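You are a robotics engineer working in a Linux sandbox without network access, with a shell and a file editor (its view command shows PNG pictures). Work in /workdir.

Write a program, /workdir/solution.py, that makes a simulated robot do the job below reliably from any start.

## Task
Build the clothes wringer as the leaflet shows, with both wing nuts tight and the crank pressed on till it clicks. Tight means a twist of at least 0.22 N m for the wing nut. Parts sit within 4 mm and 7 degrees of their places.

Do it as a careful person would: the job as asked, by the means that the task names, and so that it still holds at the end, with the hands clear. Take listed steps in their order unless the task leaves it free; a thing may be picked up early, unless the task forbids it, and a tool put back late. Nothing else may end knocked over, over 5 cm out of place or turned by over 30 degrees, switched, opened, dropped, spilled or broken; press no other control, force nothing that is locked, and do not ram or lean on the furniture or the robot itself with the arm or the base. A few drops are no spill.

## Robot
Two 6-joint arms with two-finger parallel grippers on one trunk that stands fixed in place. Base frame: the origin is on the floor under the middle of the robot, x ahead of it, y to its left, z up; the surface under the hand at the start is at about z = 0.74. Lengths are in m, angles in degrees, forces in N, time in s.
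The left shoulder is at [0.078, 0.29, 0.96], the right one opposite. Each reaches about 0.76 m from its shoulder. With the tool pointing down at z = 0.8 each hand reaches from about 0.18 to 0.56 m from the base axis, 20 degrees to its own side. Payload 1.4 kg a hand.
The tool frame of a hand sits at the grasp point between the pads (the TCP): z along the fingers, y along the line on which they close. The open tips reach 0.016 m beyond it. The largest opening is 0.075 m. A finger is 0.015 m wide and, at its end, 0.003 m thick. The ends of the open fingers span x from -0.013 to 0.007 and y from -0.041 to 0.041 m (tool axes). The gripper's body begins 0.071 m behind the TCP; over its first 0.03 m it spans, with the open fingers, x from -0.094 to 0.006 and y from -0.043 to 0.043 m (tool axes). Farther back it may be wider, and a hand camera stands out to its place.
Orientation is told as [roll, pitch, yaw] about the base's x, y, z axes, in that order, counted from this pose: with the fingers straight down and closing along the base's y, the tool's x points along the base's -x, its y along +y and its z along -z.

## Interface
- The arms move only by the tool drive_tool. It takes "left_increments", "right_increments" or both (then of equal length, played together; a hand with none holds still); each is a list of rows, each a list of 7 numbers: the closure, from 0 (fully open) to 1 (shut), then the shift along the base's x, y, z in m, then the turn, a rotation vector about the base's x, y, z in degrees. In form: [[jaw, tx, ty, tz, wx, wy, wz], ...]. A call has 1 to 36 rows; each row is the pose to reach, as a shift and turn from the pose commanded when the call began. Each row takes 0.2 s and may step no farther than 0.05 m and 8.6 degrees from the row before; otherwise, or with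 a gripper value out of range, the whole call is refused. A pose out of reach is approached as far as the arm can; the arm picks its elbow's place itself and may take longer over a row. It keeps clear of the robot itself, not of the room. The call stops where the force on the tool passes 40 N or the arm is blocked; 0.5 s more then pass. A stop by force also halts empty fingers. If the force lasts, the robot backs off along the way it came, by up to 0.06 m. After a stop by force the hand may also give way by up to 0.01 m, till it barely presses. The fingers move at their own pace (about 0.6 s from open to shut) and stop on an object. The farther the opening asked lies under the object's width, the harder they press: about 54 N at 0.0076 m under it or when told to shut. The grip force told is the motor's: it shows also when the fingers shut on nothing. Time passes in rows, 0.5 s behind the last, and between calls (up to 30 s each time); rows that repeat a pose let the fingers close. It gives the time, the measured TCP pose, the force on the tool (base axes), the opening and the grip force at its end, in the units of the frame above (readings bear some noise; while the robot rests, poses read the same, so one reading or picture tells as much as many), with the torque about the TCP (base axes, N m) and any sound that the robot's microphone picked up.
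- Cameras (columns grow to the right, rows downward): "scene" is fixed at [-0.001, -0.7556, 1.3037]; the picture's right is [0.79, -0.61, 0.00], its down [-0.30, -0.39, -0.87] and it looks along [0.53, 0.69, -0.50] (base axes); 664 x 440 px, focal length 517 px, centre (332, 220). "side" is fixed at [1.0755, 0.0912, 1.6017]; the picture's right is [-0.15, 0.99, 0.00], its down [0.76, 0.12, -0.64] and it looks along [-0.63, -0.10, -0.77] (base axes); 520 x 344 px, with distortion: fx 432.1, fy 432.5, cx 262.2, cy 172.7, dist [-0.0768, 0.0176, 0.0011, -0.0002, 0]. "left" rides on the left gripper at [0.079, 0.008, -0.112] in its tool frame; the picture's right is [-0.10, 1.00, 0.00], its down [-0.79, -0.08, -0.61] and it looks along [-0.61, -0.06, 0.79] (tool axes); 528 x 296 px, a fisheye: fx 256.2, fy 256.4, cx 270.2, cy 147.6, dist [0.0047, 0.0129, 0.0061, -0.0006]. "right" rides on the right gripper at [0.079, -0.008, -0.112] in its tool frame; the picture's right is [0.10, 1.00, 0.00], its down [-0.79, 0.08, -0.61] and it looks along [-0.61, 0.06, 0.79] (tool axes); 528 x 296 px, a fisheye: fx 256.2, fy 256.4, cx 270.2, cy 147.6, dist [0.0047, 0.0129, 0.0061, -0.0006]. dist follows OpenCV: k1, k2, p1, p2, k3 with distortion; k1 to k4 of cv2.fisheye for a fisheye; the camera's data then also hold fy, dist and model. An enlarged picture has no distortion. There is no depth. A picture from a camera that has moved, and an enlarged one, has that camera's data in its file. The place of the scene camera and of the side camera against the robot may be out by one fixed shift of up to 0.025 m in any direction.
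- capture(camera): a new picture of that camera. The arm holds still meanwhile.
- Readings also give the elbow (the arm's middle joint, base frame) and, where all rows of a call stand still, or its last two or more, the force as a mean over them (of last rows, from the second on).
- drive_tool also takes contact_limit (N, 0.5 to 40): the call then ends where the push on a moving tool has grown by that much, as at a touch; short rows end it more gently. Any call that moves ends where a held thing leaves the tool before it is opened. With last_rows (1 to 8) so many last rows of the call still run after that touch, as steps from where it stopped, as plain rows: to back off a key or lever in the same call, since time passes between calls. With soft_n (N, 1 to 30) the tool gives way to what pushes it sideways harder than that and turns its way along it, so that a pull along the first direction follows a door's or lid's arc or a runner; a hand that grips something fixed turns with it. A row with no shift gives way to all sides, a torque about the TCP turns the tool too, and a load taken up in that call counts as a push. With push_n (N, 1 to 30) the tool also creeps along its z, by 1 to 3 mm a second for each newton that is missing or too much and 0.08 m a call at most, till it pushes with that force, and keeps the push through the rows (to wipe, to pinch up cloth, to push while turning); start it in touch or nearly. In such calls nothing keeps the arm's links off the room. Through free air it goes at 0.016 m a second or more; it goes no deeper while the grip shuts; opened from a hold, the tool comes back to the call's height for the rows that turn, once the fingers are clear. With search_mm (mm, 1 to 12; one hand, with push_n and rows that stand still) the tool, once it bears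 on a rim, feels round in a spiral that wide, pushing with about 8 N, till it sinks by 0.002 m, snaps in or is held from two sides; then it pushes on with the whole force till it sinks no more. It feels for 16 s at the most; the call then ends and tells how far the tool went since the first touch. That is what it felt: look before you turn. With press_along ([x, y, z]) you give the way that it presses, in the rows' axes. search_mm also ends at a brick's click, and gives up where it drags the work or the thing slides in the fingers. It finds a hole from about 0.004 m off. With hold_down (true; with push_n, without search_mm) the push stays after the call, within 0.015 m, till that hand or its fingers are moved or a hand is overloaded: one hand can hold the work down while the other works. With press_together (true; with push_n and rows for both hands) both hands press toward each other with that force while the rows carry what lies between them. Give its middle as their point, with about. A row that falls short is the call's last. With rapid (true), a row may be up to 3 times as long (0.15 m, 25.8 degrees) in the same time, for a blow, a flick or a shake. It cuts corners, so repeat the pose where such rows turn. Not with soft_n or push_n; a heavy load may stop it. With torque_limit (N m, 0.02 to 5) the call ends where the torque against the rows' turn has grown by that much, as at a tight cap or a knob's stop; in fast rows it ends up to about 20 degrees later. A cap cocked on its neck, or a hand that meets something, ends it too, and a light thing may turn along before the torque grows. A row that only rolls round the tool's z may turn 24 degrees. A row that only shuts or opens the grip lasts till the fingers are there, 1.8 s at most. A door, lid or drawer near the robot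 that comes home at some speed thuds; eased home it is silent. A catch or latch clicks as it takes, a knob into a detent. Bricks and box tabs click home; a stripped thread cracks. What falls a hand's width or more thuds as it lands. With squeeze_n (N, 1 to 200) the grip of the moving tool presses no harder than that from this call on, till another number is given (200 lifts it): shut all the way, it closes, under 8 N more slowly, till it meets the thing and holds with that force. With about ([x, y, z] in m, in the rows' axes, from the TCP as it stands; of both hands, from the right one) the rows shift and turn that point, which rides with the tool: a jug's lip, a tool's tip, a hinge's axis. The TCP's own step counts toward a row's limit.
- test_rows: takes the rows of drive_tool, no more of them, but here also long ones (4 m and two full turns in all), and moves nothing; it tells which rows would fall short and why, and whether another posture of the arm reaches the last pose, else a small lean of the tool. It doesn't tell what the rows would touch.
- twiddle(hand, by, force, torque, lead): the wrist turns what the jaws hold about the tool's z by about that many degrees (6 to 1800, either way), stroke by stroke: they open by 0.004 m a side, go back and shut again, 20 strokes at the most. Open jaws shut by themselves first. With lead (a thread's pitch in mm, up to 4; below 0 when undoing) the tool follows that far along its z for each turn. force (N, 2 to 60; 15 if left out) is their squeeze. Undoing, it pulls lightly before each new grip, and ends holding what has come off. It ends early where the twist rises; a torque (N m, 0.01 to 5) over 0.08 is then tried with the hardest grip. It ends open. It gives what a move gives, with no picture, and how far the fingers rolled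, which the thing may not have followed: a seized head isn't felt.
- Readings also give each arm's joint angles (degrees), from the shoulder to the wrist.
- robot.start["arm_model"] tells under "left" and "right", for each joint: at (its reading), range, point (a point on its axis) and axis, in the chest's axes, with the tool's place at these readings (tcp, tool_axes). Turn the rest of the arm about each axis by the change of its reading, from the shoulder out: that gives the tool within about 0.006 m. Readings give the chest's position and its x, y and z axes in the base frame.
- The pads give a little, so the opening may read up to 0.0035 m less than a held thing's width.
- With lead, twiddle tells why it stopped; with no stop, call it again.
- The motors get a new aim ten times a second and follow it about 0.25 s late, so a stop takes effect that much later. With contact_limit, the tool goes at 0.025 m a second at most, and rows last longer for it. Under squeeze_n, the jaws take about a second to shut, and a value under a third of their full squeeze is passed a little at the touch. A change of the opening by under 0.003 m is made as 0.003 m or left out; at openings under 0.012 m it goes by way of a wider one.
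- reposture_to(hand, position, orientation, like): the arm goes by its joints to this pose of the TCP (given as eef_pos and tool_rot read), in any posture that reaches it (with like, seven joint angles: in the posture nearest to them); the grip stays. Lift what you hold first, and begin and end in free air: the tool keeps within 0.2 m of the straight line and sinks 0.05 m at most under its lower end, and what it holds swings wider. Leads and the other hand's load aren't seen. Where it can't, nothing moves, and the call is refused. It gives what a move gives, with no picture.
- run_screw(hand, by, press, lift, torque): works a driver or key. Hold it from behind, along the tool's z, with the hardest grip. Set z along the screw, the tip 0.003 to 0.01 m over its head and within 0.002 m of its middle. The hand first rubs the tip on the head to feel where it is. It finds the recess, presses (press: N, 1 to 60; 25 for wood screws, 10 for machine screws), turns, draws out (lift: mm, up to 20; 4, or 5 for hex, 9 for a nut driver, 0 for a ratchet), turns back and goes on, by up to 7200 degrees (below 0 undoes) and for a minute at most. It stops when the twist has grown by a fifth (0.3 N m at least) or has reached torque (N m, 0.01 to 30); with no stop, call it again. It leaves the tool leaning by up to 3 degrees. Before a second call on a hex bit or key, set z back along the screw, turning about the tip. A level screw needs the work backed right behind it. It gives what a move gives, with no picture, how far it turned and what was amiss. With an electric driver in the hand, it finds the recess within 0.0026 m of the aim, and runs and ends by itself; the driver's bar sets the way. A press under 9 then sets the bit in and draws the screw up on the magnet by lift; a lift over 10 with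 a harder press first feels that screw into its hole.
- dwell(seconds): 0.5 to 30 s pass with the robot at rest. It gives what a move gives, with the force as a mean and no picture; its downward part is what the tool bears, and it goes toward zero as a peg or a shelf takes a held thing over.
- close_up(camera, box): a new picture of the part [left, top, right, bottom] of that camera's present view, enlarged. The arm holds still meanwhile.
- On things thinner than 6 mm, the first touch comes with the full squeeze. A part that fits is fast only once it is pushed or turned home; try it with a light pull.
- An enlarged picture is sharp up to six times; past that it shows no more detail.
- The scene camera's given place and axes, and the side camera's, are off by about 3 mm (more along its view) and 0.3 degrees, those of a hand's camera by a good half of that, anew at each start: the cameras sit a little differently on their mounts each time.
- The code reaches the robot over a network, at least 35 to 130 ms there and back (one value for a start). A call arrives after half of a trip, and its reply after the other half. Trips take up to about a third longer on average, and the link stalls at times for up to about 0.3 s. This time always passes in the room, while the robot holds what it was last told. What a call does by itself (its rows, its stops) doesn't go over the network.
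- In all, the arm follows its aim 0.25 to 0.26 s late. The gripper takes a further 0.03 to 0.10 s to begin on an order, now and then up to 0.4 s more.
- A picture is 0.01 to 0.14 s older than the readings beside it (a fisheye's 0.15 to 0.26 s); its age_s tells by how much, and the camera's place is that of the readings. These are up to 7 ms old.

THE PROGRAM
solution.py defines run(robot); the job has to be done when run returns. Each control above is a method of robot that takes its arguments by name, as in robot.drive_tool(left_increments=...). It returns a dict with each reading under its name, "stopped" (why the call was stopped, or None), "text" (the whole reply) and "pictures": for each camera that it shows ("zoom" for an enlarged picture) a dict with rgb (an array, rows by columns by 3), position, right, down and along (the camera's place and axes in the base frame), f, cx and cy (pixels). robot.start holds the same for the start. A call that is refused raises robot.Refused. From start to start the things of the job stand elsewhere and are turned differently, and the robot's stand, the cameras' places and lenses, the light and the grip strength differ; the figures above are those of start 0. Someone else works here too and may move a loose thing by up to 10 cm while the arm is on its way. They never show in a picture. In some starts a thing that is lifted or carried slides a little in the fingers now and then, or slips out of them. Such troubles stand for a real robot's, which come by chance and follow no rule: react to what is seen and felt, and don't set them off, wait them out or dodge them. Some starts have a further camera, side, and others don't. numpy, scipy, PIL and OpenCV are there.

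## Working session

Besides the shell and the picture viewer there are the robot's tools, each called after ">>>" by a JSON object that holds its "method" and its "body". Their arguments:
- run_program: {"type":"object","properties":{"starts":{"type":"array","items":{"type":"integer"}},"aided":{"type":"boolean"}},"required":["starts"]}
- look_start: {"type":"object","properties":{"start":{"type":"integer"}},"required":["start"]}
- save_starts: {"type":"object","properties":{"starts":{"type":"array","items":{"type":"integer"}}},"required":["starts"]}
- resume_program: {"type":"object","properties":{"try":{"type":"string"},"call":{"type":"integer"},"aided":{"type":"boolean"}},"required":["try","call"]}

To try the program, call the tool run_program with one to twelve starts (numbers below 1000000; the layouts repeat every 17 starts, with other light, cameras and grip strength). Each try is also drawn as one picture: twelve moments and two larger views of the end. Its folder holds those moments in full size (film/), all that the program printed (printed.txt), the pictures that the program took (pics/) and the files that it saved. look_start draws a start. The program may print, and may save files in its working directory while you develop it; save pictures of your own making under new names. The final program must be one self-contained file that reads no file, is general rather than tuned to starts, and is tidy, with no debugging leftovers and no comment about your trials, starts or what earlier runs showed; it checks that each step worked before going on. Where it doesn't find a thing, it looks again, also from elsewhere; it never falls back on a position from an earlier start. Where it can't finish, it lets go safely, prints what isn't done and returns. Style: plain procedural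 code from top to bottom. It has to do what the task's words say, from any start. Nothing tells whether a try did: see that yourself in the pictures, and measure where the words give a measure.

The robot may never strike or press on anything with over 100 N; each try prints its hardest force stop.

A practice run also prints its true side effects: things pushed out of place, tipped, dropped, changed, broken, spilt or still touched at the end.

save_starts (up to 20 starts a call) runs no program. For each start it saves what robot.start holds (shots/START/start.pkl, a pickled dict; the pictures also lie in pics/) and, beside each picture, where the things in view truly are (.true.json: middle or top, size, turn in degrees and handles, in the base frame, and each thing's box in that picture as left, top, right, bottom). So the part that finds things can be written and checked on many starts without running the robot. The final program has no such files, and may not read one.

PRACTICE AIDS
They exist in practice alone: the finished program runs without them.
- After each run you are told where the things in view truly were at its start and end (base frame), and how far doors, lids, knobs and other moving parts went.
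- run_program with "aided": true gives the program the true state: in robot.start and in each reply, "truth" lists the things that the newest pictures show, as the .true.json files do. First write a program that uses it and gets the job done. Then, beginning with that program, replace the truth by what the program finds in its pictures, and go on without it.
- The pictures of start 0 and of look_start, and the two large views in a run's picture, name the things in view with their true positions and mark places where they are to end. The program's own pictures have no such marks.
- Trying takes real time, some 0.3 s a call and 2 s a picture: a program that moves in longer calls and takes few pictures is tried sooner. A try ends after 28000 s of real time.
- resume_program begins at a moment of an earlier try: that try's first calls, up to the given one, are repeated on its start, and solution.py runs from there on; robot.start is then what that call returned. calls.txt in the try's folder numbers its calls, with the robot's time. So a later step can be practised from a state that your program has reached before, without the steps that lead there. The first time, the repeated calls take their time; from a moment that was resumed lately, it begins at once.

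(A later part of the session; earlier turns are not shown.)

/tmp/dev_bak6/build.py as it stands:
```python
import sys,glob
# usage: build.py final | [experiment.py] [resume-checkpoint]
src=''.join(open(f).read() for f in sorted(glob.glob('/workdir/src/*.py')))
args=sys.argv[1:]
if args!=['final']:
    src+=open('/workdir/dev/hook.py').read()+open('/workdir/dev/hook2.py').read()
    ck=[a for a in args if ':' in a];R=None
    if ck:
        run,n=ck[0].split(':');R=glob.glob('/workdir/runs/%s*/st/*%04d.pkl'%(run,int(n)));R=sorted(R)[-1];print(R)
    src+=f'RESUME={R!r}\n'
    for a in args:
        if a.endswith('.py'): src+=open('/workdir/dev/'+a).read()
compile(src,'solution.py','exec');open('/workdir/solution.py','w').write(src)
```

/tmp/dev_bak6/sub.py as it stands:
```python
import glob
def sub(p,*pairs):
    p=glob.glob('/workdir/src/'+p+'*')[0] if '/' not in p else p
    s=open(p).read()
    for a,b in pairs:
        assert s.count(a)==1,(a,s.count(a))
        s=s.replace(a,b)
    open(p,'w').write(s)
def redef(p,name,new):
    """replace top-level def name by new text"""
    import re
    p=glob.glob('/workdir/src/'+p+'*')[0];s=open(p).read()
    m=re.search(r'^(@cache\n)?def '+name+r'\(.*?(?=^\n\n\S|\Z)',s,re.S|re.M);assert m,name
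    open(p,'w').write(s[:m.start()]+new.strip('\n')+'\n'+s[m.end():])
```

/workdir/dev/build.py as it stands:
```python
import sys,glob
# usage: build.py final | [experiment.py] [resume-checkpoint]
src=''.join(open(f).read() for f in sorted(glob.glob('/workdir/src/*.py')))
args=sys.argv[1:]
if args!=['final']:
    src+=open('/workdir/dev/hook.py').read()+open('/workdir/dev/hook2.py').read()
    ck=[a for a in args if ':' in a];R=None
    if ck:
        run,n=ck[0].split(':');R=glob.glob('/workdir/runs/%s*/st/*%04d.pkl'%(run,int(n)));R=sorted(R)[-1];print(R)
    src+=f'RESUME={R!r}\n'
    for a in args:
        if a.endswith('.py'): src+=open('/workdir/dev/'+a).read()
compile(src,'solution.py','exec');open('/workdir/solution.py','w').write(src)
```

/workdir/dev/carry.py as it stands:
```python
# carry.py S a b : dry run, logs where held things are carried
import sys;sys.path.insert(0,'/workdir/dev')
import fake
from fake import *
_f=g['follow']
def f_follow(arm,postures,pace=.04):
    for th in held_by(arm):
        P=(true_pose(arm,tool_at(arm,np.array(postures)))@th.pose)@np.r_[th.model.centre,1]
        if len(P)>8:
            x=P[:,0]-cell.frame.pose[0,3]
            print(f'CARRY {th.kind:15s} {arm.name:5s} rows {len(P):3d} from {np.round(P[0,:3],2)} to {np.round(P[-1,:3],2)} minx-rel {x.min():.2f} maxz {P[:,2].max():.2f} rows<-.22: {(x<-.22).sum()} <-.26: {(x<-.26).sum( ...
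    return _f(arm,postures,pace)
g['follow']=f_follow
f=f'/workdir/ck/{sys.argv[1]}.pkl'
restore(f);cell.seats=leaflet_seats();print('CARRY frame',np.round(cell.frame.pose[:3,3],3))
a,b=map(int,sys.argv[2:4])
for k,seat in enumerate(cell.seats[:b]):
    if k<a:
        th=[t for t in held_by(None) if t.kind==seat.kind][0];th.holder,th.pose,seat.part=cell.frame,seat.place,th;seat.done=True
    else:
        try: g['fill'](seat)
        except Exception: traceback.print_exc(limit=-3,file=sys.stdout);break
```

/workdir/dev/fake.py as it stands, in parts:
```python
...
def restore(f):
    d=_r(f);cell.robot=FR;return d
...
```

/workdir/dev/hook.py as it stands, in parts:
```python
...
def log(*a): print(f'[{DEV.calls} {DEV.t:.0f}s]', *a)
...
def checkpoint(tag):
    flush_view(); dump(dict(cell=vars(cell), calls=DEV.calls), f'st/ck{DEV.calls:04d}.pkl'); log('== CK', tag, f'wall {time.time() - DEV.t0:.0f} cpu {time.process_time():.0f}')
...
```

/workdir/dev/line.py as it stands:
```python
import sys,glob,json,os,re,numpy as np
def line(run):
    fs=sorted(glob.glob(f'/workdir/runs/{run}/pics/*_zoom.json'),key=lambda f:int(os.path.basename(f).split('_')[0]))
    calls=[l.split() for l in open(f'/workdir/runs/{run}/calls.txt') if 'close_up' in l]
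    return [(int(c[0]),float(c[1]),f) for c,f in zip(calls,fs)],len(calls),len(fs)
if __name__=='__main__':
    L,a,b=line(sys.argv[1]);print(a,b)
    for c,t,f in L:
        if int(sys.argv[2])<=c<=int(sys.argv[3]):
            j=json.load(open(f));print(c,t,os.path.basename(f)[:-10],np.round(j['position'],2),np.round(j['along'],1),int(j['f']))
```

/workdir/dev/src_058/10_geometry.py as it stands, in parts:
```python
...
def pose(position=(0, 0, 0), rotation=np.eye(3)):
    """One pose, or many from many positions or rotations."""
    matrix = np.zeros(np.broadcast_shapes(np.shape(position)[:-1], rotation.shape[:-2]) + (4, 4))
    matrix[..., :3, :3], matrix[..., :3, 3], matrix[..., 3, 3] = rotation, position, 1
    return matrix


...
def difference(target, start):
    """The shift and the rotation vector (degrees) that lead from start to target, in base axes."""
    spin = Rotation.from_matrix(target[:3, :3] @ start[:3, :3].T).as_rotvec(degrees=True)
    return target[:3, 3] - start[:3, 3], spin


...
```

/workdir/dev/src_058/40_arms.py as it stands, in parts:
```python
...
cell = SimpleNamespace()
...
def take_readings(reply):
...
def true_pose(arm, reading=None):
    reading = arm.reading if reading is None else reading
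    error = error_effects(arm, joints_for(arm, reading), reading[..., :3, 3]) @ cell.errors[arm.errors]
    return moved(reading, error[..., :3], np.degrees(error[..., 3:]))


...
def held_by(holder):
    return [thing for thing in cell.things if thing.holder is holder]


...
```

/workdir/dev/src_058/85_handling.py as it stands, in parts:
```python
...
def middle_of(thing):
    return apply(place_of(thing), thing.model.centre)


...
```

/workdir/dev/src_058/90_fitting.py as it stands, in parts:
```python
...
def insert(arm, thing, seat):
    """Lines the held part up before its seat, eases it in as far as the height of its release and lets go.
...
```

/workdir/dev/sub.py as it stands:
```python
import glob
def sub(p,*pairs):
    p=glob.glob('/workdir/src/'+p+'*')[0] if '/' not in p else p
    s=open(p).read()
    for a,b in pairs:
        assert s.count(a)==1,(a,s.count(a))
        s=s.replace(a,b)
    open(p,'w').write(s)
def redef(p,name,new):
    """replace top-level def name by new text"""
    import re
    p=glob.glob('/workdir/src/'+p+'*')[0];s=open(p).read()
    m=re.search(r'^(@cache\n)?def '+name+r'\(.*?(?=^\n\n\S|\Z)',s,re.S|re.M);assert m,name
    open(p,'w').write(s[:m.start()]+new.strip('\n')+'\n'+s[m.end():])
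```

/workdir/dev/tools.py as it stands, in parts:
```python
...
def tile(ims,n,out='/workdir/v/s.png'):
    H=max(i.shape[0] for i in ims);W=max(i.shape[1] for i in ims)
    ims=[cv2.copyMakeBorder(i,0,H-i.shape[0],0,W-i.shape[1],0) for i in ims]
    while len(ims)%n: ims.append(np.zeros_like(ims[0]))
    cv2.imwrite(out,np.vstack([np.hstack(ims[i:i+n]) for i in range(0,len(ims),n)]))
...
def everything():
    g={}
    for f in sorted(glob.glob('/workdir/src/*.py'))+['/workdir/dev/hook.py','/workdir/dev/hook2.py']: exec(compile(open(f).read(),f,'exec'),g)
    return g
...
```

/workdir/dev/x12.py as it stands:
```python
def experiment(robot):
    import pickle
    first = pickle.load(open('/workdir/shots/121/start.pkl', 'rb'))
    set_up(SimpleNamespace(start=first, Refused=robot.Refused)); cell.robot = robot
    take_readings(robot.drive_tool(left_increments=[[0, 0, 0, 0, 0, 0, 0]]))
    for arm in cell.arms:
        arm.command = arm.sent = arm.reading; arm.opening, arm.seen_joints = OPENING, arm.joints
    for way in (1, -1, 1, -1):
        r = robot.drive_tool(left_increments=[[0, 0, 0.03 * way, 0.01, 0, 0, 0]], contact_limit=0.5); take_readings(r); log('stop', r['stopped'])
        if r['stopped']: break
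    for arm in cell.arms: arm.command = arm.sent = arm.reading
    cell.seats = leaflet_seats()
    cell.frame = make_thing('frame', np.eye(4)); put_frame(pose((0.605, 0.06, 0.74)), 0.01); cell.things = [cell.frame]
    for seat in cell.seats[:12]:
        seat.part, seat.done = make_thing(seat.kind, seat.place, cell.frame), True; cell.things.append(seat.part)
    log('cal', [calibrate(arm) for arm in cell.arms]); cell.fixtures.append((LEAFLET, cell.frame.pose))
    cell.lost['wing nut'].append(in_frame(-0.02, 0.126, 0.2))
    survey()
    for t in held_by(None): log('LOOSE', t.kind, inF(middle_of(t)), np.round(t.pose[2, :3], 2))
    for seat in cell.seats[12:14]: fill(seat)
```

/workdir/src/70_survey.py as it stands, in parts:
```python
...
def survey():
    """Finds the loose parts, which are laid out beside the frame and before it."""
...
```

```bash
cd /workdir; cut -c1-200 runs/060_start121/out.txt | sed -n 1,200p | grep -v "^  " | tail -40; tail -32 runs/060_start121/calls.txt | awk '{printf "%s %s %s; ",$1,$2,$4}'; ls runs/060_start121 runs/060_start121/st runs/060_start121/ov; python3 dev/line.py 060_start121 0 2000 | tail -3
```

```text
[2 1151s] STOPPED stopped in row 1 (left hand): the force on the tool changed by as much as was asked; the commanded pose now lies on the row's line, as far along as the tool got
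[2 1151s] stop stopped in row 1 (left hand): the force on the tool changed by as much as was asked; the commanded pose now lies on the row's line, as far along as the tool got
[6 1154s]  fit l frame 0.68 n121 x0 e32 [-2.8  1.5 -4.5] [0.5 2.1 0.7]
[8 1157s]  fit l frame 0.73 n83 x0 e26 [ 0.8 -1.9  2.4] [ 0.1 -0.6  0. ]
[13 1164s]  fit r frame 0.68 n97 x2 e25 [ 0.4 20.9 19.8] [ 4.5 -1.3 -2.2]
[15 1166s]  fit r frame 0.67 n124 x2 e30 [-4.5 26.5 11.5] [ 5.4 -0.6 -1.9]
[16 1171s] cal [np.True_, np.True_]
[18 1173s]  fit l frame 0.69 n93 x1 e25 [-1.6 -2.2 -0.9] [ 0.6  0.1 -0.2]
[20 1175s]  fit l frame 0.64 n60 x0 e13 [-0.5  1.1  1.7] [0.1 0.2 0.6]
[22 1178s]  fit l frame 0.69 n200 x2 e53 [-1.  -1.7  1.3] [ 0.   0.2 -1. ]
[24 1180s]  fit l frame 0.79 n92 x2 e33 [2.7 1.2 2.6] [-0.7 -0.2  0.5]
[27 1187s]  fit r frame 0.64 n39 x0 e8 [-1.1 -3.4 -0.8] [-0.2 -0.2  0.1]
[29 1190s]  fit r frame 0.71 n54 x2 e15 [-5.1  0.2 -1.4] [-0.1  0.1  0.3]
[31 1192s]  fit r frame 0.84 n214 x4 e88 [-4.6  0.8  3.6] [ 0.4 -0.7  0.2]
[33 1194s]  fit r frame 0.78 n105 x1 e37 [-0.6 -1.4  0.8] [-0.4 -0.3  0.1]
[34 1198s] SEARCH wing nut
[37 1234s]  fit l frame 0.57 n208 x2 e30 [-0.6  1.4  4.7] [ 0.7 -0.   1.6]
[39 1239s]  fit l frame 0.55 n211 x1 e27 [-0.3 -0.  -1.3] [-0.   0.4 -0.3]
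[41 1253s]  fit l frame 0.70 n263 x4 e73 [ 1.3 -1.5 -0.9] [-0.8 -0.7 -0.4]
[43 1258s]  fit l frame 0.58 n178 x2 e28 [-1.3  0.2  2.7] [ 0.2  0.2 -0.1]
[46 1274s]  fit l frame 0.56 n272 x1 e38 [-0.2  0.6 -0.5] [-0.2  0.1 -0.3]
[48 1278s]  fit l frame 0.52 n212 x35 e9 [-2.7 -4.5 10.3] [-0.3 -0.2 -0.1]
[51 1297s]  fit l frame 0.44 n450 x8 e8 [-2.7  0.9  5.3] [-0.9 -0.9 -0.1]
[51 1297s]  fit l frame 0.44 n226 x1 e4 BOLD [-0.4 -0.2  0.5] [-0.3 -0.6 -0.5]
[53 1299s]  fit l frame 0.59 n288 x2 e49 [-0.6  0.7  0.4] [-1.2  0.2 -0.4]
[55 1314s]  fit l frame 0.69 n189 x3 e50 [-3.6 -0.1 -1.7] [ 0.4 -0.  -0.2]
[57 1316s]  fit l frame 0.73 n110 x5 e32 [1.6 1.2 4.4] [0.  0.5 0. ]
[59 1326s]  fit l frame 0.81 n45 x0 e18 [-1.1 -0.5 -0.4] [-0.1  0.   0. ]
[61 1330s]  fit l frame 0.70 n38 x6 e9 [-2.9  1.7 -3.4] [0.  0.2 0.1]
Traceback (most recent call last):
RuntimeError: the left arm fell short of its goal
[64 1342s] END wall 1235 cpu 98
684 1193.9 close_up; 685 1198.4 drive_tool; 686 1231.9 drive_tool; 687 1234.3 drive_tool; 688 1234.4 close_up; 689 1239.2 drive_tool; 690 1239.3 close_up; 691 1252.9 drive_tool; 692 1253.0 close_up; 693 1258.1 drive_tool; 694 1258.2 close_up; 695 1271.6 drive_tool; 696 1273.6 drive_tool; 697 1273.7 close_up; 698 1277.6 drive_tool; 699 1277.7 close_up; 700 1293.2 drive_tool; 701 1297.0 drive_tool; 702 1297.1 close_up; 703 1299.2 drive_tool; 704 1299.3 close_up; 705 1313.8 drive_tool; 706 1313.9 close_up; 707 1316.4 drive_tool; 708 1316.5 close_up; 709 1326.5 drive_tool; 710 1326.6 close_up; 711 1329.5 drive_tool; 712 1329.6 close_up; 713 1337.3 drive_tool; 714 1339.8 drive_tool; 715 1342.4 drive_tool; runs/060_start121:
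calls.txt
film
film.png
out.txt
ov
pics
printed.txt
sag.txt
solution.py
st

runs/060_start121/ov:
0004.jpg
0006.jpg
0008.jpg
0011.jpg
0013.jpg
0015.jpg
0018.jpg
0020.jpg
0022.jpg
0024.jpg
0027.jpg
0029.jpg
0031.jpg
0033.jpg
0037.jpg
0039.jpg
0041.jpg
0043.jpg
0046.jpg
0048.jpg
0051.jpg
0053.jpg
0055.jpg
0057.jpg
0059.jpg
0061.jpg

runs/060_start121/st:
0004.pkl
0006.pkl
0008.pkl
0011.pkl
0013.pkl
0015.pkl
0018.pkl
0020.pkl
0022.pkl
0024.pkl
0027.pkl
0029.pkl
0031.pkl
0033.pkl
0037.pkl
0039.pkl
0041.pkl
0043.pkl
0046.pkl
0048.pkl
0051.pkl
0053.pkl
0055.pkl
0057.pkl
0059.pkl
0061.pkl
62 157.9 761 [0.31 0.34 1.01] [ 0.6 -0.3 -0.7] 561
66 176.4 763 [0.47 0.34 1.04] [ 0.4 -0.1 -0.9] 568
68 178.5 765 [0.42 0.44 1.01] [ 0.7 -0.4 -0.7] 556
```

View /workdir/runs/060_start121/film.png

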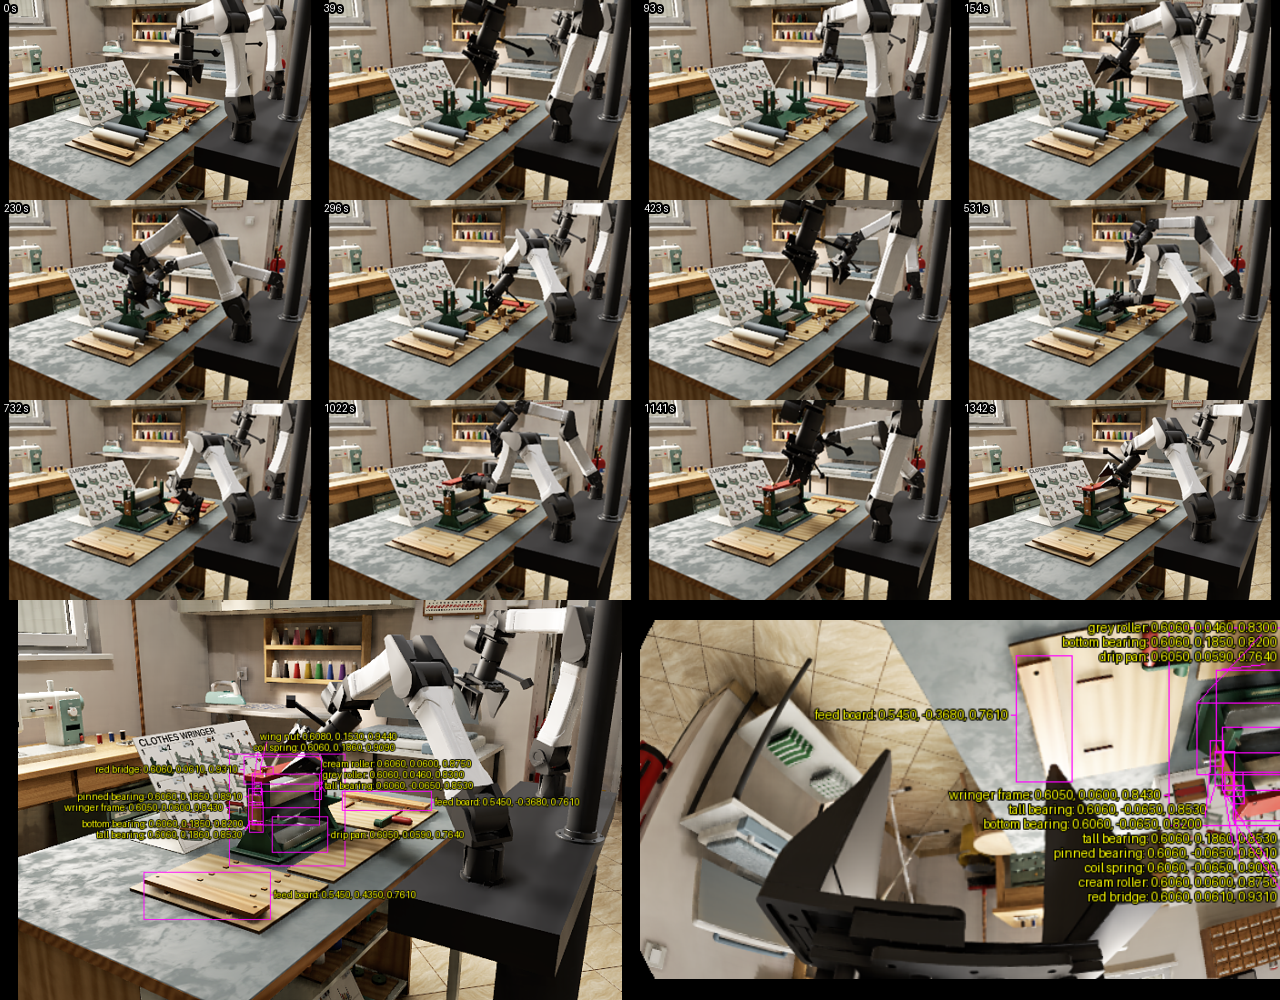

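```bash
cd /workdir; python3 - <<'E'
import sys;sys.path.insert(0,'dev')
from tools import *
ims=[cv2.resize(cv2.imread(f'runs/060_start121/ov/{n:04d}.jpg'),(460,460)) for n in (37,39,41,43,59,61)]
tile(ims,3)
g=everything();globals().update(g)
d=restore('runs/060_start121/st/0061.pkl');print(d.keys())
print(cell.frame.pose[:3,3],[(t.kind,np.round(middle_of(t),3)) for t in held_by(None)])
for a in cell.arms: print(a.name,np.round(a.sag,2),np.round(a.joints,1),np.round(true_pose(a)[:3,3],3),np.round(difference(a.sent,a.reading)[0],4))
E
tail -12 runs/060_start121/sag.txt | cut -c1-200
```

```text
dict_keys(['cell', 'views'])
[0.6  0.06 0.74] [('frame', array([0.6 , 0.06, 0.84])), ('parts board', array([0.44, 0.06, 0.74])), ('crank', array([ 0.42, -0.18,  0.76])), ('feed board', array([ 0.54, -0.38,  0.76])), ('feed board', array([0.55, 0.43, 0.77])), ('wing nut', array([ 0.39, -0.08,  0.76]))]
left [-0.12 -0.9   1.83 -1.32  0.09  0.29] [11.5 45.1 42.3 84.  -7.  34. ] [0.51 0.39 0.91] [-0.   -0.    0.01]
right [ 0.08  0.59 -0.31 -0.09 -0.05  0.28] [-29.9 -15.2  88.4  84.7   3.8  -1.3] [ 0.27 -0.42  1.05] [0. 0. 0.]
follow 1 0 -15.197 40.95 50.223 74.984 4.68 25.931 -15.028 41.647 50.385 73.474 4.531 26.673 1.0 1.0 -1.0 -1.0 -1.0 1.0 -0.237 -0.591 1.0 -0.693 0.002 0.516
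follow 1 0 -30.372 52.171 41.033 85.306 33.825 48.383 -30.813 51.704 42.894 83.907 34.192 49.36 -1.0 1.0 -1.0 1.0 1.0 1.0 -0.136 -0.197 0.668 -1.0 0.213 0.374
follow 1 0 -1.168 47.358 40.995 84.87 -12.902 3.287 -1.214 45.407 42.858 83.351 -12.823 2.84 1.0 -1.0 1.0 -1.0 -1.0 -1.0 -0.084 -0.501 1.0 -0.8 -0.008 0.292
follow 1 0 -48.203 53.979 42.871 76.262 41.4 73.118 -48.269 52.838 46.082 73.161 41.394 75.185 -1.0 1.0 -1.0 -1.0 1.0 1.0 -0.197 -0.769 1.0 -0.875 0.302 0.032
follow 1 0 -26.377 47.834 38.821 78.728 2.409 34.264 -26.337 45.418 41.454 77.102 2.154 34.144 1.0 -1.0 -1.0 1.0 -1.0 -1.0 0.032 -0.543 1.0 -0.789 -0.087 0.416
follow 1 0 8.218 51.253 49.412 52.18 -31.773 -91.095 7.78 52.873 47.403 52.904 -30.506 -90.957 -1.0 1.0 -1.0 -1.0 1.0 -1.0 -0.064 -0.541 1.0 -0.631 0.053 0.125
follow 1 0 13.862 62.144 39.852 54.595 -44.959 -87.524 13.91 63.692 37.579 56.979 -44.96 -86.149 1.0 1.0 -1.0 1.0 -1.0 1.0 -0.13 0.446 -0.792 0.493 0.567 0.4
follow 1 0 -11.251 28.956 67.25 88.0 -1.27 -28.571 -12.235 28.012 68.16 87.568 0.053 -28.107 -1.0 -1.0 1.0 1.0 1.0 1.0 -0.123 0.422 -0.922 1.0 0.308 0.497
follow 1 0 11.496 30.518 76.68 82.524 -28.007 2.797 11.401 30.469 77.752 81.215 -27.865 3.329 1.0 1.0 1.0 -1.0 -1.0 1.0 -0.529 -0.009 0.045 -0.178 0.682 0.208
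follow 1 0 -10.974 45.234 48.938 80.288 28.249 48.776 -11.23 44.89 50.693 78.012 28.52 50.377 -1.0 1.0 -1.0 -1.0 1.0 1.0 -0.421 -0.562 0.449 -0.795 0.64 0.169
follow 1 0 11.507 45.051 42.275 83.986 -6.992 33.962 11.639 43.255 44.006 82.77 -7.362 33.763 1.0 -1.0 -1.0 1.0 -1.0 -1.0 -0.065 -0.557 1.0 -0.987 0.027 0.54
follow 1 0 -31.038 41.88 56.715 41.628 29.029 103.345 -29.399 47.702 59.783 34.126 19.653 104.643 1.0 1.0 -1.0 -1.0 -1.0 1.0 -0.067 -0.492 1.0 -0.724 0.047 0.158
```

View /workdir/v/s.png

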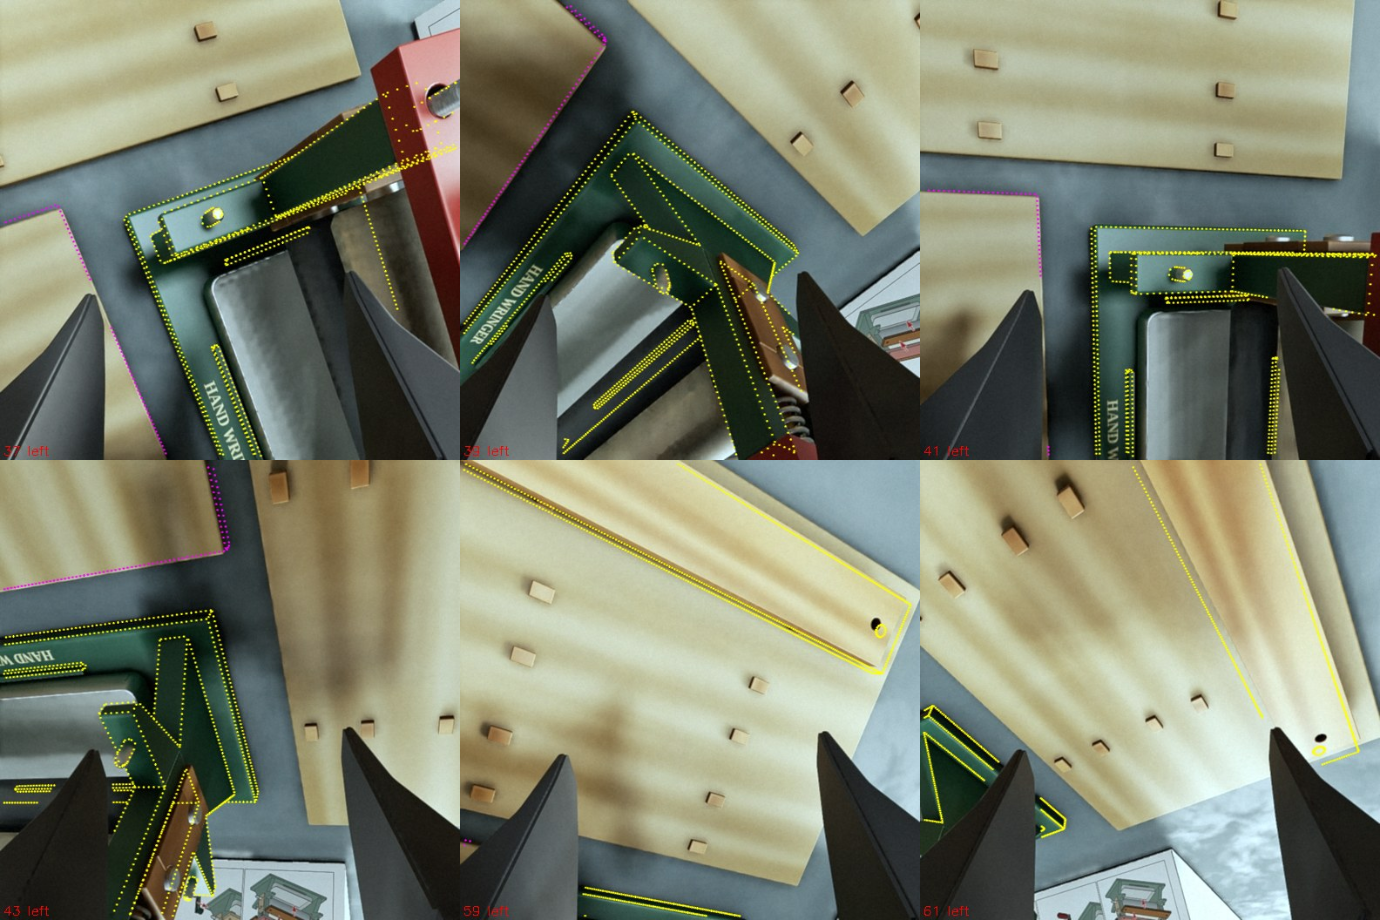

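```bash
cd /workdir; rm -rf runs/060_start121/st runs/060_start121/pics; python3 - <<'E'
import sys; sys.path.insert(0,'/workdir/dev')
from sub import *
sub('/workdir/dev/x12.py',('''    survey()
''','''    plain = find_large_parts
    def keep(*a, **k):
        for seat in cell.seats[:12]: seat.part.pose = seat.place
        return plain(*a, **k)
    globals()['find_large_parts'] = keep
    survey()
    checkpoint('surveyed')
'''),('''    for way in (1, -1, 1, -1):
        r = robot.drive_tool(left_increments=[[0, 0, 0.03 * way, 0.01, 0, 0, 0]], contact_limit=0.5); take_readings(r); log('stop', r['stopped'])
        if r['stopped']: break
''',''))
E
python3 dev/build.py x12.py; grep -n "def checkpoint" -A4 dev/hook.py
```

```text
75:def checkpoint(tag):
76-    flush_view(); dump(dict(cell=vars(cell), calls=DEV.calls), f'st/ck{DEV.calls:04d}.pkl'); log('== CK', tag, f'wall {time.time() - DEV.t0:.0f} cpu {time.process_time():.0f}')
77-def hooks():
78-    _wrap('snap', lambda *a, **k: flush_view(), _snapped)
79-    _wrap('drive', lambda *a, **k: flush_view())
```

>>> {"method": "resume_program", "body": {"try": "058_start121", "call": 651}}

```text
start 121: the program ran to its end; ended at 2060 s after 428 calls; force stops 0; side effects: none; picture: runs/061_start121/film.png
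truly, at the start (base frame, m): wringer frame middle [0.605, 0.06, 0.843], turned -90.0 degrees; drip pan middle [0.605, -0.177, 0.759], turned 0.0 degrees; bottom bearing middle [0.486, 0.042, 0.758], turned 123.0 degrees; tall bearing middle [0.492, 0.174, 0.77], turned 5.0 degrees; pinned bearing middle [0.383, -0.029, 0.764], turned 163.0 degrees; coil spring middle [0.385, 0.031, 0.763], turned 145.0 degrees; feed board middle [0.545, 0.435, 0.761], turned 0.0 degrees; bottom bearing middle [0.367, 0.08, 0.755], turned -157.0 degrees; tall bearing middle [0.473, -0.086, 0.77], turned -90.0 degrees; pinned bearing middle [0.473, -0.028, 0.764], turned -90.0 degrees; coil spring middle [0.427, 0.026, 0.763], turned 105.0 degrees; feed board middle [0.545, -0.368, 0.761], turned 0.0 degrees; grey roller middle [0.543, 0.276, 0.77], turned -90.0 degrees; cream roller middle [0.545, 0.356, 0.77], turned -90.0 degrees; red bridge middle [0.545, -0.285, 0.762], turned 0.0 degrees; wing nut middle [0.421, 0.163, 0.756], turned 138.0 degrees
truly, at the end (base frame, m): wringer frame middle [0.605, 0.06, 0.843], turned -90.0 degrees; drip pan middle [0.605, 0.059, 0.764], turned 90.0 degrees; bottom bearing middle [0.605, 0.185, 0.82], turned 90.0 degrees; tall bearing middle [0.605, -0.065, 0.853], turned -90.0 degrees; pinned bearing middle [0.605, 0.185, 0.891], turned -90.0 degrees; coil spring middle [0.606, 0.186, 0.909], turned 159.0 degrees; feed board middle [0.545, 0.435, 0.761], turned 0.0 degrees; bottom bearing middle [0.605, -0.065, 0.82], turned 90.0 degrees; tall bearing middle [0.605, 0.186, 0.853], turned -90.0 degrees; pinned bearing middle [0.605, -0.065, 0.891], turned -90.0 degrees; coil spring middle [0.606, -0.065, 0.909], turned 64.0 degrees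; feed board middle [0.545, -0.368, 0.761], turned 0.0 degrees; grey roller middle [0.606, 0.046, 0.83], turned 0.0 degrees; cream roller middle [0.606, 0.06, 0.875], turned -180.0 degrees; red bridge middle [0.604, 0.061, 0.931], turned 90.0 degrees; wing nut middle [0.584, 0.185, 0.947], turned -169.0 degrees
```

```bash
cd /workdir; grep -v " fit \| M \|settle" runs/061_start121/out.txt | cut -c1-170 | head -60
```

```text
[15 1170s] cal [np.True_, np.True_]
[33 1198s] SEARCH wing nut
[38 1237s] survey lacks []
[38 1237s] == CK survey wall 124 cpu 61
[38 1237s] == CK surveyed wall 124 cpu 61
[38 1237s] LOOSE frame [  0.    0.  103.4] [-0. -0.  1.]
[38 1237s] LOOSE parts board [-168.9   -0.6    4. ] [0. 0. 1.]
[38 1237s] LOOSE crank [-176.5 -235.8   19.8] [1.   0.05 0.  ]
[38 1237s] LOOSE feed board [ -51.3 -427.1   23.6] [-0.01 -0.01  1.  ]
[38 1237s] LOOSE feed board [-59.1 373.5  24.1] [-0.01 -0.    1.  ]
[38 1237s] LOOSE wing nut [-218.1 -135.3   14.3] [-0.32  0.95  0.01]
[38 1237s] LOOSE wing nut [ -2.8  91.4 204.9] [-0.03  0.87 -0.48]
[40 1261s] TAKE r wing nut [ -2.8  91.4 204.9] w36 tilt79 yaw68 [ 0.   4.8 12.3]
[50 1276s]  took 34.8  [-0.   0.4 -1.4] [0.3 0.  0. ]
[52 1277s] SETDOWN [-201.7  -61.4    8. ] tilt38 yaw-31
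[60 1305s] TAKE l wing nut [-201.7  -61.4   18.4] w4 tilt50 yaw-120 [-11.7   0.   19.8]
[70 1321s]  took 3.0  [-0.8 -0.  -1.2] [0.  0.3 0. ]
[72 1323s] INSERT l wing nut [-20.7 126.  198. ] h4 tilt52 yaw29
[78 1341s]  post r True [ -19.6 -157.9  279.7]
[92 1357s]  caught True [ 1.4 -0.2  1. ] [0.04 0.02 0.06]
[96 1360s]  sits True [[0.7, -0.4, 5.0]]
[96 1360s]  ended at [-20.  125.6 203. ] [  1.14  -0.07 131.52]
[103 1377s]  STROKE [-20.6 126.  203.5] 130 [ 0.3 -0.8  4.5] [-0.  -0.2 -0.1] -47
[105 1382s]   swing -62 -62.4 3.0 [-5.3 -1.2  0.2] [-0.1   0.04  0.02]
[109 1390s]  STROKE [-20.7 125.9 203.4] 120 [-0.6  0.2 -0.9] [-0.9 -0.7  0.4] 33
[112 1395s]   swing -62 -62.1 34.8 [-5.9  0.5  0.7] [-0.22  0.15  0.11]
[115 1400s]  STROKE [-20.6 126.  203.2] 23 [-1.4  2.9 -0.2] [-0.8 -0.8  0.4] 29
[117 1406s]   swing -62 -62.2 14.3 [-5.1 -0.3  0.4] [-0.05 -0.05  0.08]
[120 1411s]  STROKE [-20.7 126.  202.9] -68 [-1.1  2.2 -0.9] [-1.  -1.   0.5] 25
[122 1418s]   swing -62 -62.0 35.0 [-5.4 -0.6  0. ] [-0.13  0.17  0.08]
[125 1423s]  STROKE [-20.7 126.  202.8] -156 [-0.6  2.3 -0.3] [-1.  -0.9  0.5] 27
[127 1430s]   swing -62 -62.4 14.3 [-1.5 -0.6  0.2] [-0.04 -0.07  0.06]
[131 1438s]  STROKE [-20.7 126.  202.4] 118 [-0.2  0.8  0.1] [-0.9 -0.8  0.4] 31
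[134 1443s]   swing -62 -62.2 34.8 [-3.4 -1.6  0.1] [-0.17  0.17  0.07]
[138 1450s]  STROKE [-20.7 125.9 202.2] 22 [-0.7 -1.5 -3.4] [-0.6 -0.   0.2] 25
[140 1454s]   swing -62 -62.1 14.3 [-6.1  0.   0.1] [0.04 0.   0.12]
[143 1459s]  STROKE [-20.7 126.  201.8] -65 [-0.3  1.8 -0.3] [-0.7 -1.   0.4] 27
[145 1467s]   swing -62 -62.0 35.0 [-3.1 -0.1 -0.7] [-0.17  0.1   0.01]
[148 1471s]  STROKE [-20.7 126.  201.6] -155 [-0.8  2.7 -0.4] [-1.  -1.   0.5] 29
[150 1478s]   swing -62 -62.3 14.3 [-4.7 -0.4 -0.9] [-0.13 -0.07  0.1 ]
[153 1483s]  STROKE [-20.7 126.  201.3] 115 [-1.2  2.   0.4] [-0.8 -0.9  0.4] 27
[155 1490s]   swing -62 -61.9 35.0 [ 0.1 -3.   0.2] [-0.22  0.29  0.09]
[158 1495s]  STROKE [-20.7 126.  201. ] 24 [-0.2  2.7  0.2] [-1.  -0.9  0.5] 29
[160 1502s]   swing -62 -62.5 14.0 [-4.5  0.3 -0.2] [-0.07  0.13  0.1 ]
[163 1506s]  STROKE [-20.7 126.  200.7] -68 [ 0.5  2.5 -0.7] [-0.7 -0.8  0.4] 26
[165 1514s]   swing -62 -62.2 34.8 [-2.9 -1.  -0.3] [-0.17  0.22  0.11]
[168 1518s]  STROKE [-20.7 125.9 200.6] -156 [-0.1  2.8 -0.1] [-0.9 -0.7  0.4] 27
[170 1524s]   swing -62 -62.0 14.0 [-4.  -0.8  0. ] [-0.03  0.    0.08]
[173 1529s]  STROKE [-20.7 126.  200.4] 114 [ 0.3  3.4 -0.3] [-1.  -1.   0.5] 28
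[175 1537s]   swing -62 -62.0 34.8 [-3.9 -0.7  0.1] [-0.1   0.27  0.11]
[178 1541s]  STROKE [-20.6 126.  199.8] 24 [ 0.   2.4 -0.1] [-0.9 -0.9  0.4] 27
[180 1548s]   swing -62 -62.1 14.3 [-2.5  0.1  0.3] [-0.07  0.18  0.13]
[183 1552s]  STROKE [-20.6 125.9 199.3] -66 [0.9 2.3 0.2] [-0.8 -0.8  0.4] 27
[185 1559s]   swing -62 -62.3 34.5 [-7.1  0.2  0.1] [-0.1  -0.01  0.1 ]
[188 1564s]  STROKE [-20.7 125.9 199.6] -158 [-0.7  4.5 -0.4] [-1.1 -1.   0.5] 27
[190 1571s]   swing -62 -62.1 14.3 [-3.9  0.2 -0.2] [-0.09  0.08  0.02]
[193 1575s]  STROKE [-20.7 126.  198.9] 113 [-0.2  3.6  0.9] [-0.9 -0.9  0.4] 26
[195 1583s]   swing -62 -62.3 35.0 [-3.6  0.1  0.9] [-0.18  0.14  0.14]
[198 1588s]  STROKE [-20.7 126.1 199. ] 23 [0.2 2.1 0.8] [-1.  -1.1  0.5] 28
[200 1594s]   swing -62 -62.3 14.0 [-4.8 -1.4 -0.8] [-0.05  0.01  0.13]
```

```bash
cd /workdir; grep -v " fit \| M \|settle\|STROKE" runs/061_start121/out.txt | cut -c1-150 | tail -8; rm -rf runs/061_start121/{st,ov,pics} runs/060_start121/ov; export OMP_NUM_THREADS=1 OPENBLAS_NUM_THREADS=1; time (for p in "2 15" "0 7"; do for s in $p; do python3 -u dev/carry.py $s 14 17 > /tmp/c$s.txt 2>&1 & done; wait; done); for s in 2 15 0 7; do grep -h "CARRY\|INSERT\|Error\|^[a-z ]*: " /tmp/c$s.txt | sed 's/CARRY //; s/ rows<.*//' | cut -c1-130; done
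```

```text
[410 2027s]   swing -28 -26.6 14.0 [-7.1 -3.9  0. ] [0.08 0.01 0.12]
[415 2039s]   swing -28 -27.0 34.8 [-4.9 -3.9 -0.1] [-0.17  0.02  0.12]
[420 2049s] STOPPED stopped in row 4 (right hand): the torque grew by the amount asked; the commanded pose is now the measured one
[420 2049s]   swing -28 43.3 3.0 [-0.2  0.7 -3.5] [ 0.25 -0.02 -0.02]
[421 2050s]   swing 38 39.6 3.0 [ 5.  -0.9 -0.4] [0.   0.1  0.29]
[422 2051s]   swing 35 36.2 3.0 [ 7.6  0.6 -0.1] [-0.24  0.42  0.46]
[428 2060s] == CK wing nut wall 1541 cpu 227
[428 2060s] END wall 1541 cpu 227
frame [0.6  0.04 0.74]
feed board      left  rows  18 from [0.55 0.42 0.84] to [0.36 0.   0.89] minx-rel -0.24 maxz 1.01
[25 36s] INSERT r feed board [56.5  0.  97. ] h9 tilt90 yaw59
feed board      right rows  24 from [0.38 0.   0.91] to [0.66 0.04 0.87] minx-rel -0.22 maxz 1.06
feed board      right rows  11 from [ 0.54 -0.36  0.81] to [ 0.44 -0.1   0.89] minx-rel -0.16 maxz 0.89
[75 109s] INSERT l feed board [-56.5   0.   97. ] h1 tilt90 yaw29
feed board      left  rows  34 from [ 0.41 -0.1   0.91] to [0.55 0.05 0.87] minx-rel -0.34 maxz 1.03
crank           left  rows   9 from [0.45 0.01 0.88] to [0.44 0.1  0.89] minx-rel -0.16 maxz 0.89
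[146 221s] INSERT r crank [   0.  -168.    89.2] h6 tilt71 yaw53
crank           right rows  26 from [0.47 0.08 0.9 ] to [ 0.6  -0.19  0.8 ] minx-rel -0.14 maxz 1.00
frame [ 0.52 -0.09  0.74]
feed board      right rows  21 from [ 0.46 -0.52  0.84] to [ 0.3  -0.    0.89] minx-rel -0.26 maxz 1.01
[25 36s] INSERT l feed board [56.5  0.  97. ] h9 tilt90 yaw-60
feed board      left  rows  21 from [ 0.32 -0.01  0.91] to [ 0.58 -0.09  0.87] minx-rel -0.20 maxz 1.06
feed board      left  rows  15 from [0.45 0.3  0.84] to [0.38 0.   1.01] minx-rel -0.14 maxz 1.03
[75 110s] INSERT r feed board [-56.5   0.   97. ] h1 tilt90 yaw-20
feed board      right rows  20 from [ 0.39 -0.01  1.01] to [ 0.46 -0.09  0.87] minx-rel -0.14 maxz 1.03
crank           right rows  24 from [ 0.34 -0.33  0.85] to [0.38 0.1  0.89] minx-rel -0.18 maxz 0.96
crank           left  rows  24 from [0.39 0.09 0.91] to [ 0.38 -0.1   1.01] minx-rel -0.20 maxz 1.26
[146 220s] INSERT r crank [   0.  -168.    89.2] h6 tilt67 yaw44
crank           right rows  23 from [ 0.39 -0.12  1.  ] to [ 0.52 -0.32  0.8 ] minx-rel -0.13 maxz 1.00
frame [0.56 0.01 0.74]
feed board      left  rows  18 from [0.49 0.39 0.84] to [0.32 0.   0.89] minx-rel -0.24 maxz 1.01
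[25 36s] INSERT r feed board [56.5  0.  97. ] h9 tilt90 yaw60
feed board      right rows  23 from [0.34 0.   0.91] to [0.61 0.01 0.87] minx-rel -0.22 maxz 1.06
feed board      right rows  26 from [ 0.48 -0.41  0.83] to [0.32 0.   0.89] minx-rel -0.25 maxz 0.94
[75 113s] INSERT l feed board [-56.5   0.   97. ] h1 tilt90 yaw20
feed board      left  rows  40 from [ 0.29 -0.    0.91] to [0.5  0.01 0.87] minx-rel -0.42 maxz 1.03
crank           left  rows   9 from [0.4  0.   0.88] to [0.4  0.1  0.89] minx-rel -0.16 maxz 0.89
[146 222s] INSERT r crank [   0.  -168.    89.2] h6 tilt71 yaw54
crank           right rows  26 from [0.38 0.08 0.91] to [ 0.56 -0.22  0.8 ] minx-rel -0.19 maxz 0.99
frame [ 0.6  -0.04  0.74]
feed board      right rows  23 from [ 0.54 -0.47  0.84] to [0.44 0.   1.01] minx-rel -0.16 maxz 1.01
[25 39s] INSERT l feed board [56.5  0.  97. ] h9 tilt90 yaw-60
feed board      left  rows  18 from [ 0.48 -0.    1.01] to [ 0.66 -0.04  0.87] minx-rel -0.13 maxz 1.03
feed board      left  rows  19 from [0.53 0.34 0.83] to [0.44 0.1  0.89] minx-rel -0.22 maxz 0.96
feed board: no clear way for the right arm
feed board: the feed board has slipped out of the fingers
AttributeError: 'types.SimpleNamespace' object has no attribute 'pose'
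real	3m0.770s
user	4m50.961s
sys	0m2.210s
```

```bash
cd /workdir; sed -i "s#glob.glob('/workdir/src/\*.py'))+#glob.glob(os.environ.get('SRC','/workdir/src')+'/*.py'))+#" dev/tools.py; grep -c SRC dev/tools.py; grep -v " M \|settle" /tmp/c7.txt | cut -c1-160 | sed -n 1,24p; export OMP_NUM_THREADS=1 OPENBLAS_NUM_THREADS=1; time (for p in "2 15" "0 7"; do for s in $p; do SRC=/workdir/dev/src_058 python3 -u dev/carry.py $s 14 17 > /tmp/o$s.txt 2>&1 & done; wait; done); for s in 2 15 0 7; do grep -h "CARRY\|Error\|^[a-z ]*: " /tmp/o$s.txt | sed 's/CARRY //; s/ rows<.*//' | cut -c1-130; done
```

```text
1
CARRY frame [ 0.6  -0.04  0.74]
[0 0s] TAKE r feed board [ -64.3 -430.2   23. ] w46 tilt50 yaw-0 [ 0. 30.  7.]
[8 9s]  took 46.0  [0. 0. 0.] [-0.  0.  0.]
[10 12s] PASS [ 444.7    0.  1004.5] [  0.   0. 180.] tilt50 yaw90
CARRY feed board      right rows  23 from [ 0.54 -0.47  0.84] to [0.44 0.   1.01] minx-rel -0.16 maxz 1.01 rows<-.22: 0 <-.26: 0 r21 [ 0.49 -0.06  1.  ]
[12 18s] TAKE l feed board [-160.2   39.7  270.2] w10 tilt90 yaw-60 [  13. -131.    5.]
[20 30s]  took 10.0  [ 0. -0.  0.] [ 0.  0. -0.]
[25 39s] INSERT l feed board [56.5  0.  97. ] h9 tilt90 yaw-60
CARRY feed board      left  rows  18 from [ 0.48 -0.    1.01] to [ 0.66 -0.04  0.87] minx-rel -0.13 maxz 1.03 rows<-.22: 0 <-.26: 0 r21 [ 0.66 -0.04  0.87]
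[28 49s]  post r True [  58.5 -313.8  197.6]
[32 54s]  post r True [-133.5 -331.9  209.9]
[36 58s]  post r True [-111.2 -293.9  324.9]
[49 70s]  ended at [56.5  0.  97. ] [  0.   0. 180.]
[49 70s] == feed board cpu 27
[50 74s] TAKE l feed board [-62.  375.6  21.6] w46 tilt30 yaw0 [  0. -30.   7.]
[58 86s]  took 46.0  [ 0. -0. -0.] [0. 0. 0.]
[60 88s] PASS [444.7 100.  884.5] [0. 0. 0.] tilt30 yaw-90
CARRY feed board      left  rows  19 from [0.53 0.34 0.83] to [0.44 0.1  0.89] minx-rel -0.22 maxz 0.96 rows<-.22: 0 <-.26: 0 r21 [0.44 0.1  0.89]
[62 93s] TAKE r feed board [-160.6  139.8  149.8] w10 tilt90 yaw10 [10. 80.  5.]
feed board: no clear way for the right arm
[63 94s] RECOVER
feed board: the feed board has slipped out of the fingers
[64 95s] RECOVER
[70 103s] SEARCH feed board
frame [0.6  0.04 0.74]
feed board      left  rows  18 from [0.52 0.42 0.82] to [0.36 0.1  0.89] minx-rel -0.24 maxz 0.90
feed board      right rows  27 from [0.37 0.1  0.9 ] to [0.66 0.04 0.87] minx-rel -0.23 maxz 1.09
feed board      right rows  12 from [ 0.53 -0.36  0.81] to [ 0.36 -0.1   0.89] minx-rel -0.24 maxz 0.92
feed board      left  rows  20 from [ 0.39 -0.1   0.91] to [0.55 0.05 0.87] minx-rel -0.22 maxz 1.02
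crank           right rows  29 from [ 0.43 -0.18  0.8 ] to [0.44 0.1  0.89] minx-rel -0.23 maxz 1.14
crank           left  rows  13 from [0.43 0.1  0.89] to [0.36 0.1  0.89] minx-rel -0.24 maxz 0.90
crank           right rows  29 from [0.37 0.09 0.88] to [ 0.6  -0.19  0.8 ] minx-rel -0.23 maxz 0.88
frame [ 0.52 -0.09  0.74]
feed board      right rows  22 from [ 0.46 -0.52  0.84] to [0.3  0.   0.89] minx-rel -0.22 maxz 1.02
feed board      left  rows  21 from [ 0.32 -0.01  0.91] to [ 0.58 -0.09  0.87] minx-rel -0.20 maxz 1.06
feed board      left  rows  18 from [0.45 0.3  0.84] to [ 0.3  -0.1   0.89] minx-rel -0.22 maxz 1.01
feed board      right rows  17 from [ 0.32 -0.09  0.9 ] to [ 0.46 -0.09  0.87] minx-rel -0.20 maxz 1.02
crank           right rows  21 from [ 0.34 -0.33  0.84] to [ 0.3  -0.    0.89] minx-rel -0.22 maxz 0.89
crank           left  rows   9 from [0.3  0.01 0.89] to [0.3  0.1  0.89] minx-rel -0.22 maxz 0.90
crank           right rows  32 from [0.29 0.08 0.91] to [ 0.52 -0.32  0.8 ] minx-rel -0.25 maxz 0.96
frame [0.56 0.01 0.74]
feed board      left  rows  18 from [0.49 0.39 0.84] to [0.32 0.   0.89] minx-rel -0.24 maxz 1.01
feed board      right rows  23 from [0.34 0.   0.91] to [0.61 0.01 0.87] minx-rel -0.22 maxz 1.06
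feed board      right rows  19 from [ 0.5  -0.42  0.84] to [ 0.32 -0.    0.89] minx-rel -0.24 maxz 1.00
feed board      left  rows  18 from [ 0.34 -0.02  0.91] to [0.5  0.01 0.87] minx-rel -0.22 maxz 1.02
crank           right rows  23 from [ 0.39 -0.21  0.8 ] to [0.32 0.1  1.01] minx-rel -0.27 maxz 1.01
crank           left  rows  12 from [0.32 0.1  1.  ] to [0.32 0.1  0.89] minx-rel -0.24 maxz 1.00
crank           right rows  37 from [0.33 0.09 0.89] to [ 0.56 -0.22  0.8 ] minx-rel -0.23 maxz 0.89
frame [ 0.6  -0.04  0.74]
feed board      right rows  16 from [ 0.54 -0.47  0.84] to [ 0.36 -0.1   0.89] minx-rel -0.24 maxz 0.99
feed board      left  rows  26 from [ 0.36 -0.1   0.91] to [ 0.66 -0.04  0.87] minx-rel -0.24 maxz 1.11
feed board      left  rows  11 from [0.53 0.31 0.81] to [0.36 0.1  0.89] minx-rel -0.24 maxz 0.91
feed board      right rows  20 from [0.39 0.1  0.91] to [ 0.55 -0.04  0.87] minx-rel -0.22 maxz 1.02
crank           right rows  23 from [ 0.43 -0.27  0.8 ] to [0.36 0.1  0.89] minx-rel -0.28 maxz 0.96
crank           left  rows   9 from [0.36 0.1  0.89] to [0.36 0.1  0.89] minx-rel -0.24 maxz 0.89
crank           right rows  31 from [0.36 0.07 0.9 ] to [ 0.6  -0.27  0.8 ] minx-rel -0.26 maxz 0.91
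real	2m55.621s
user	5m21.327s
sys	0m1.960s
```

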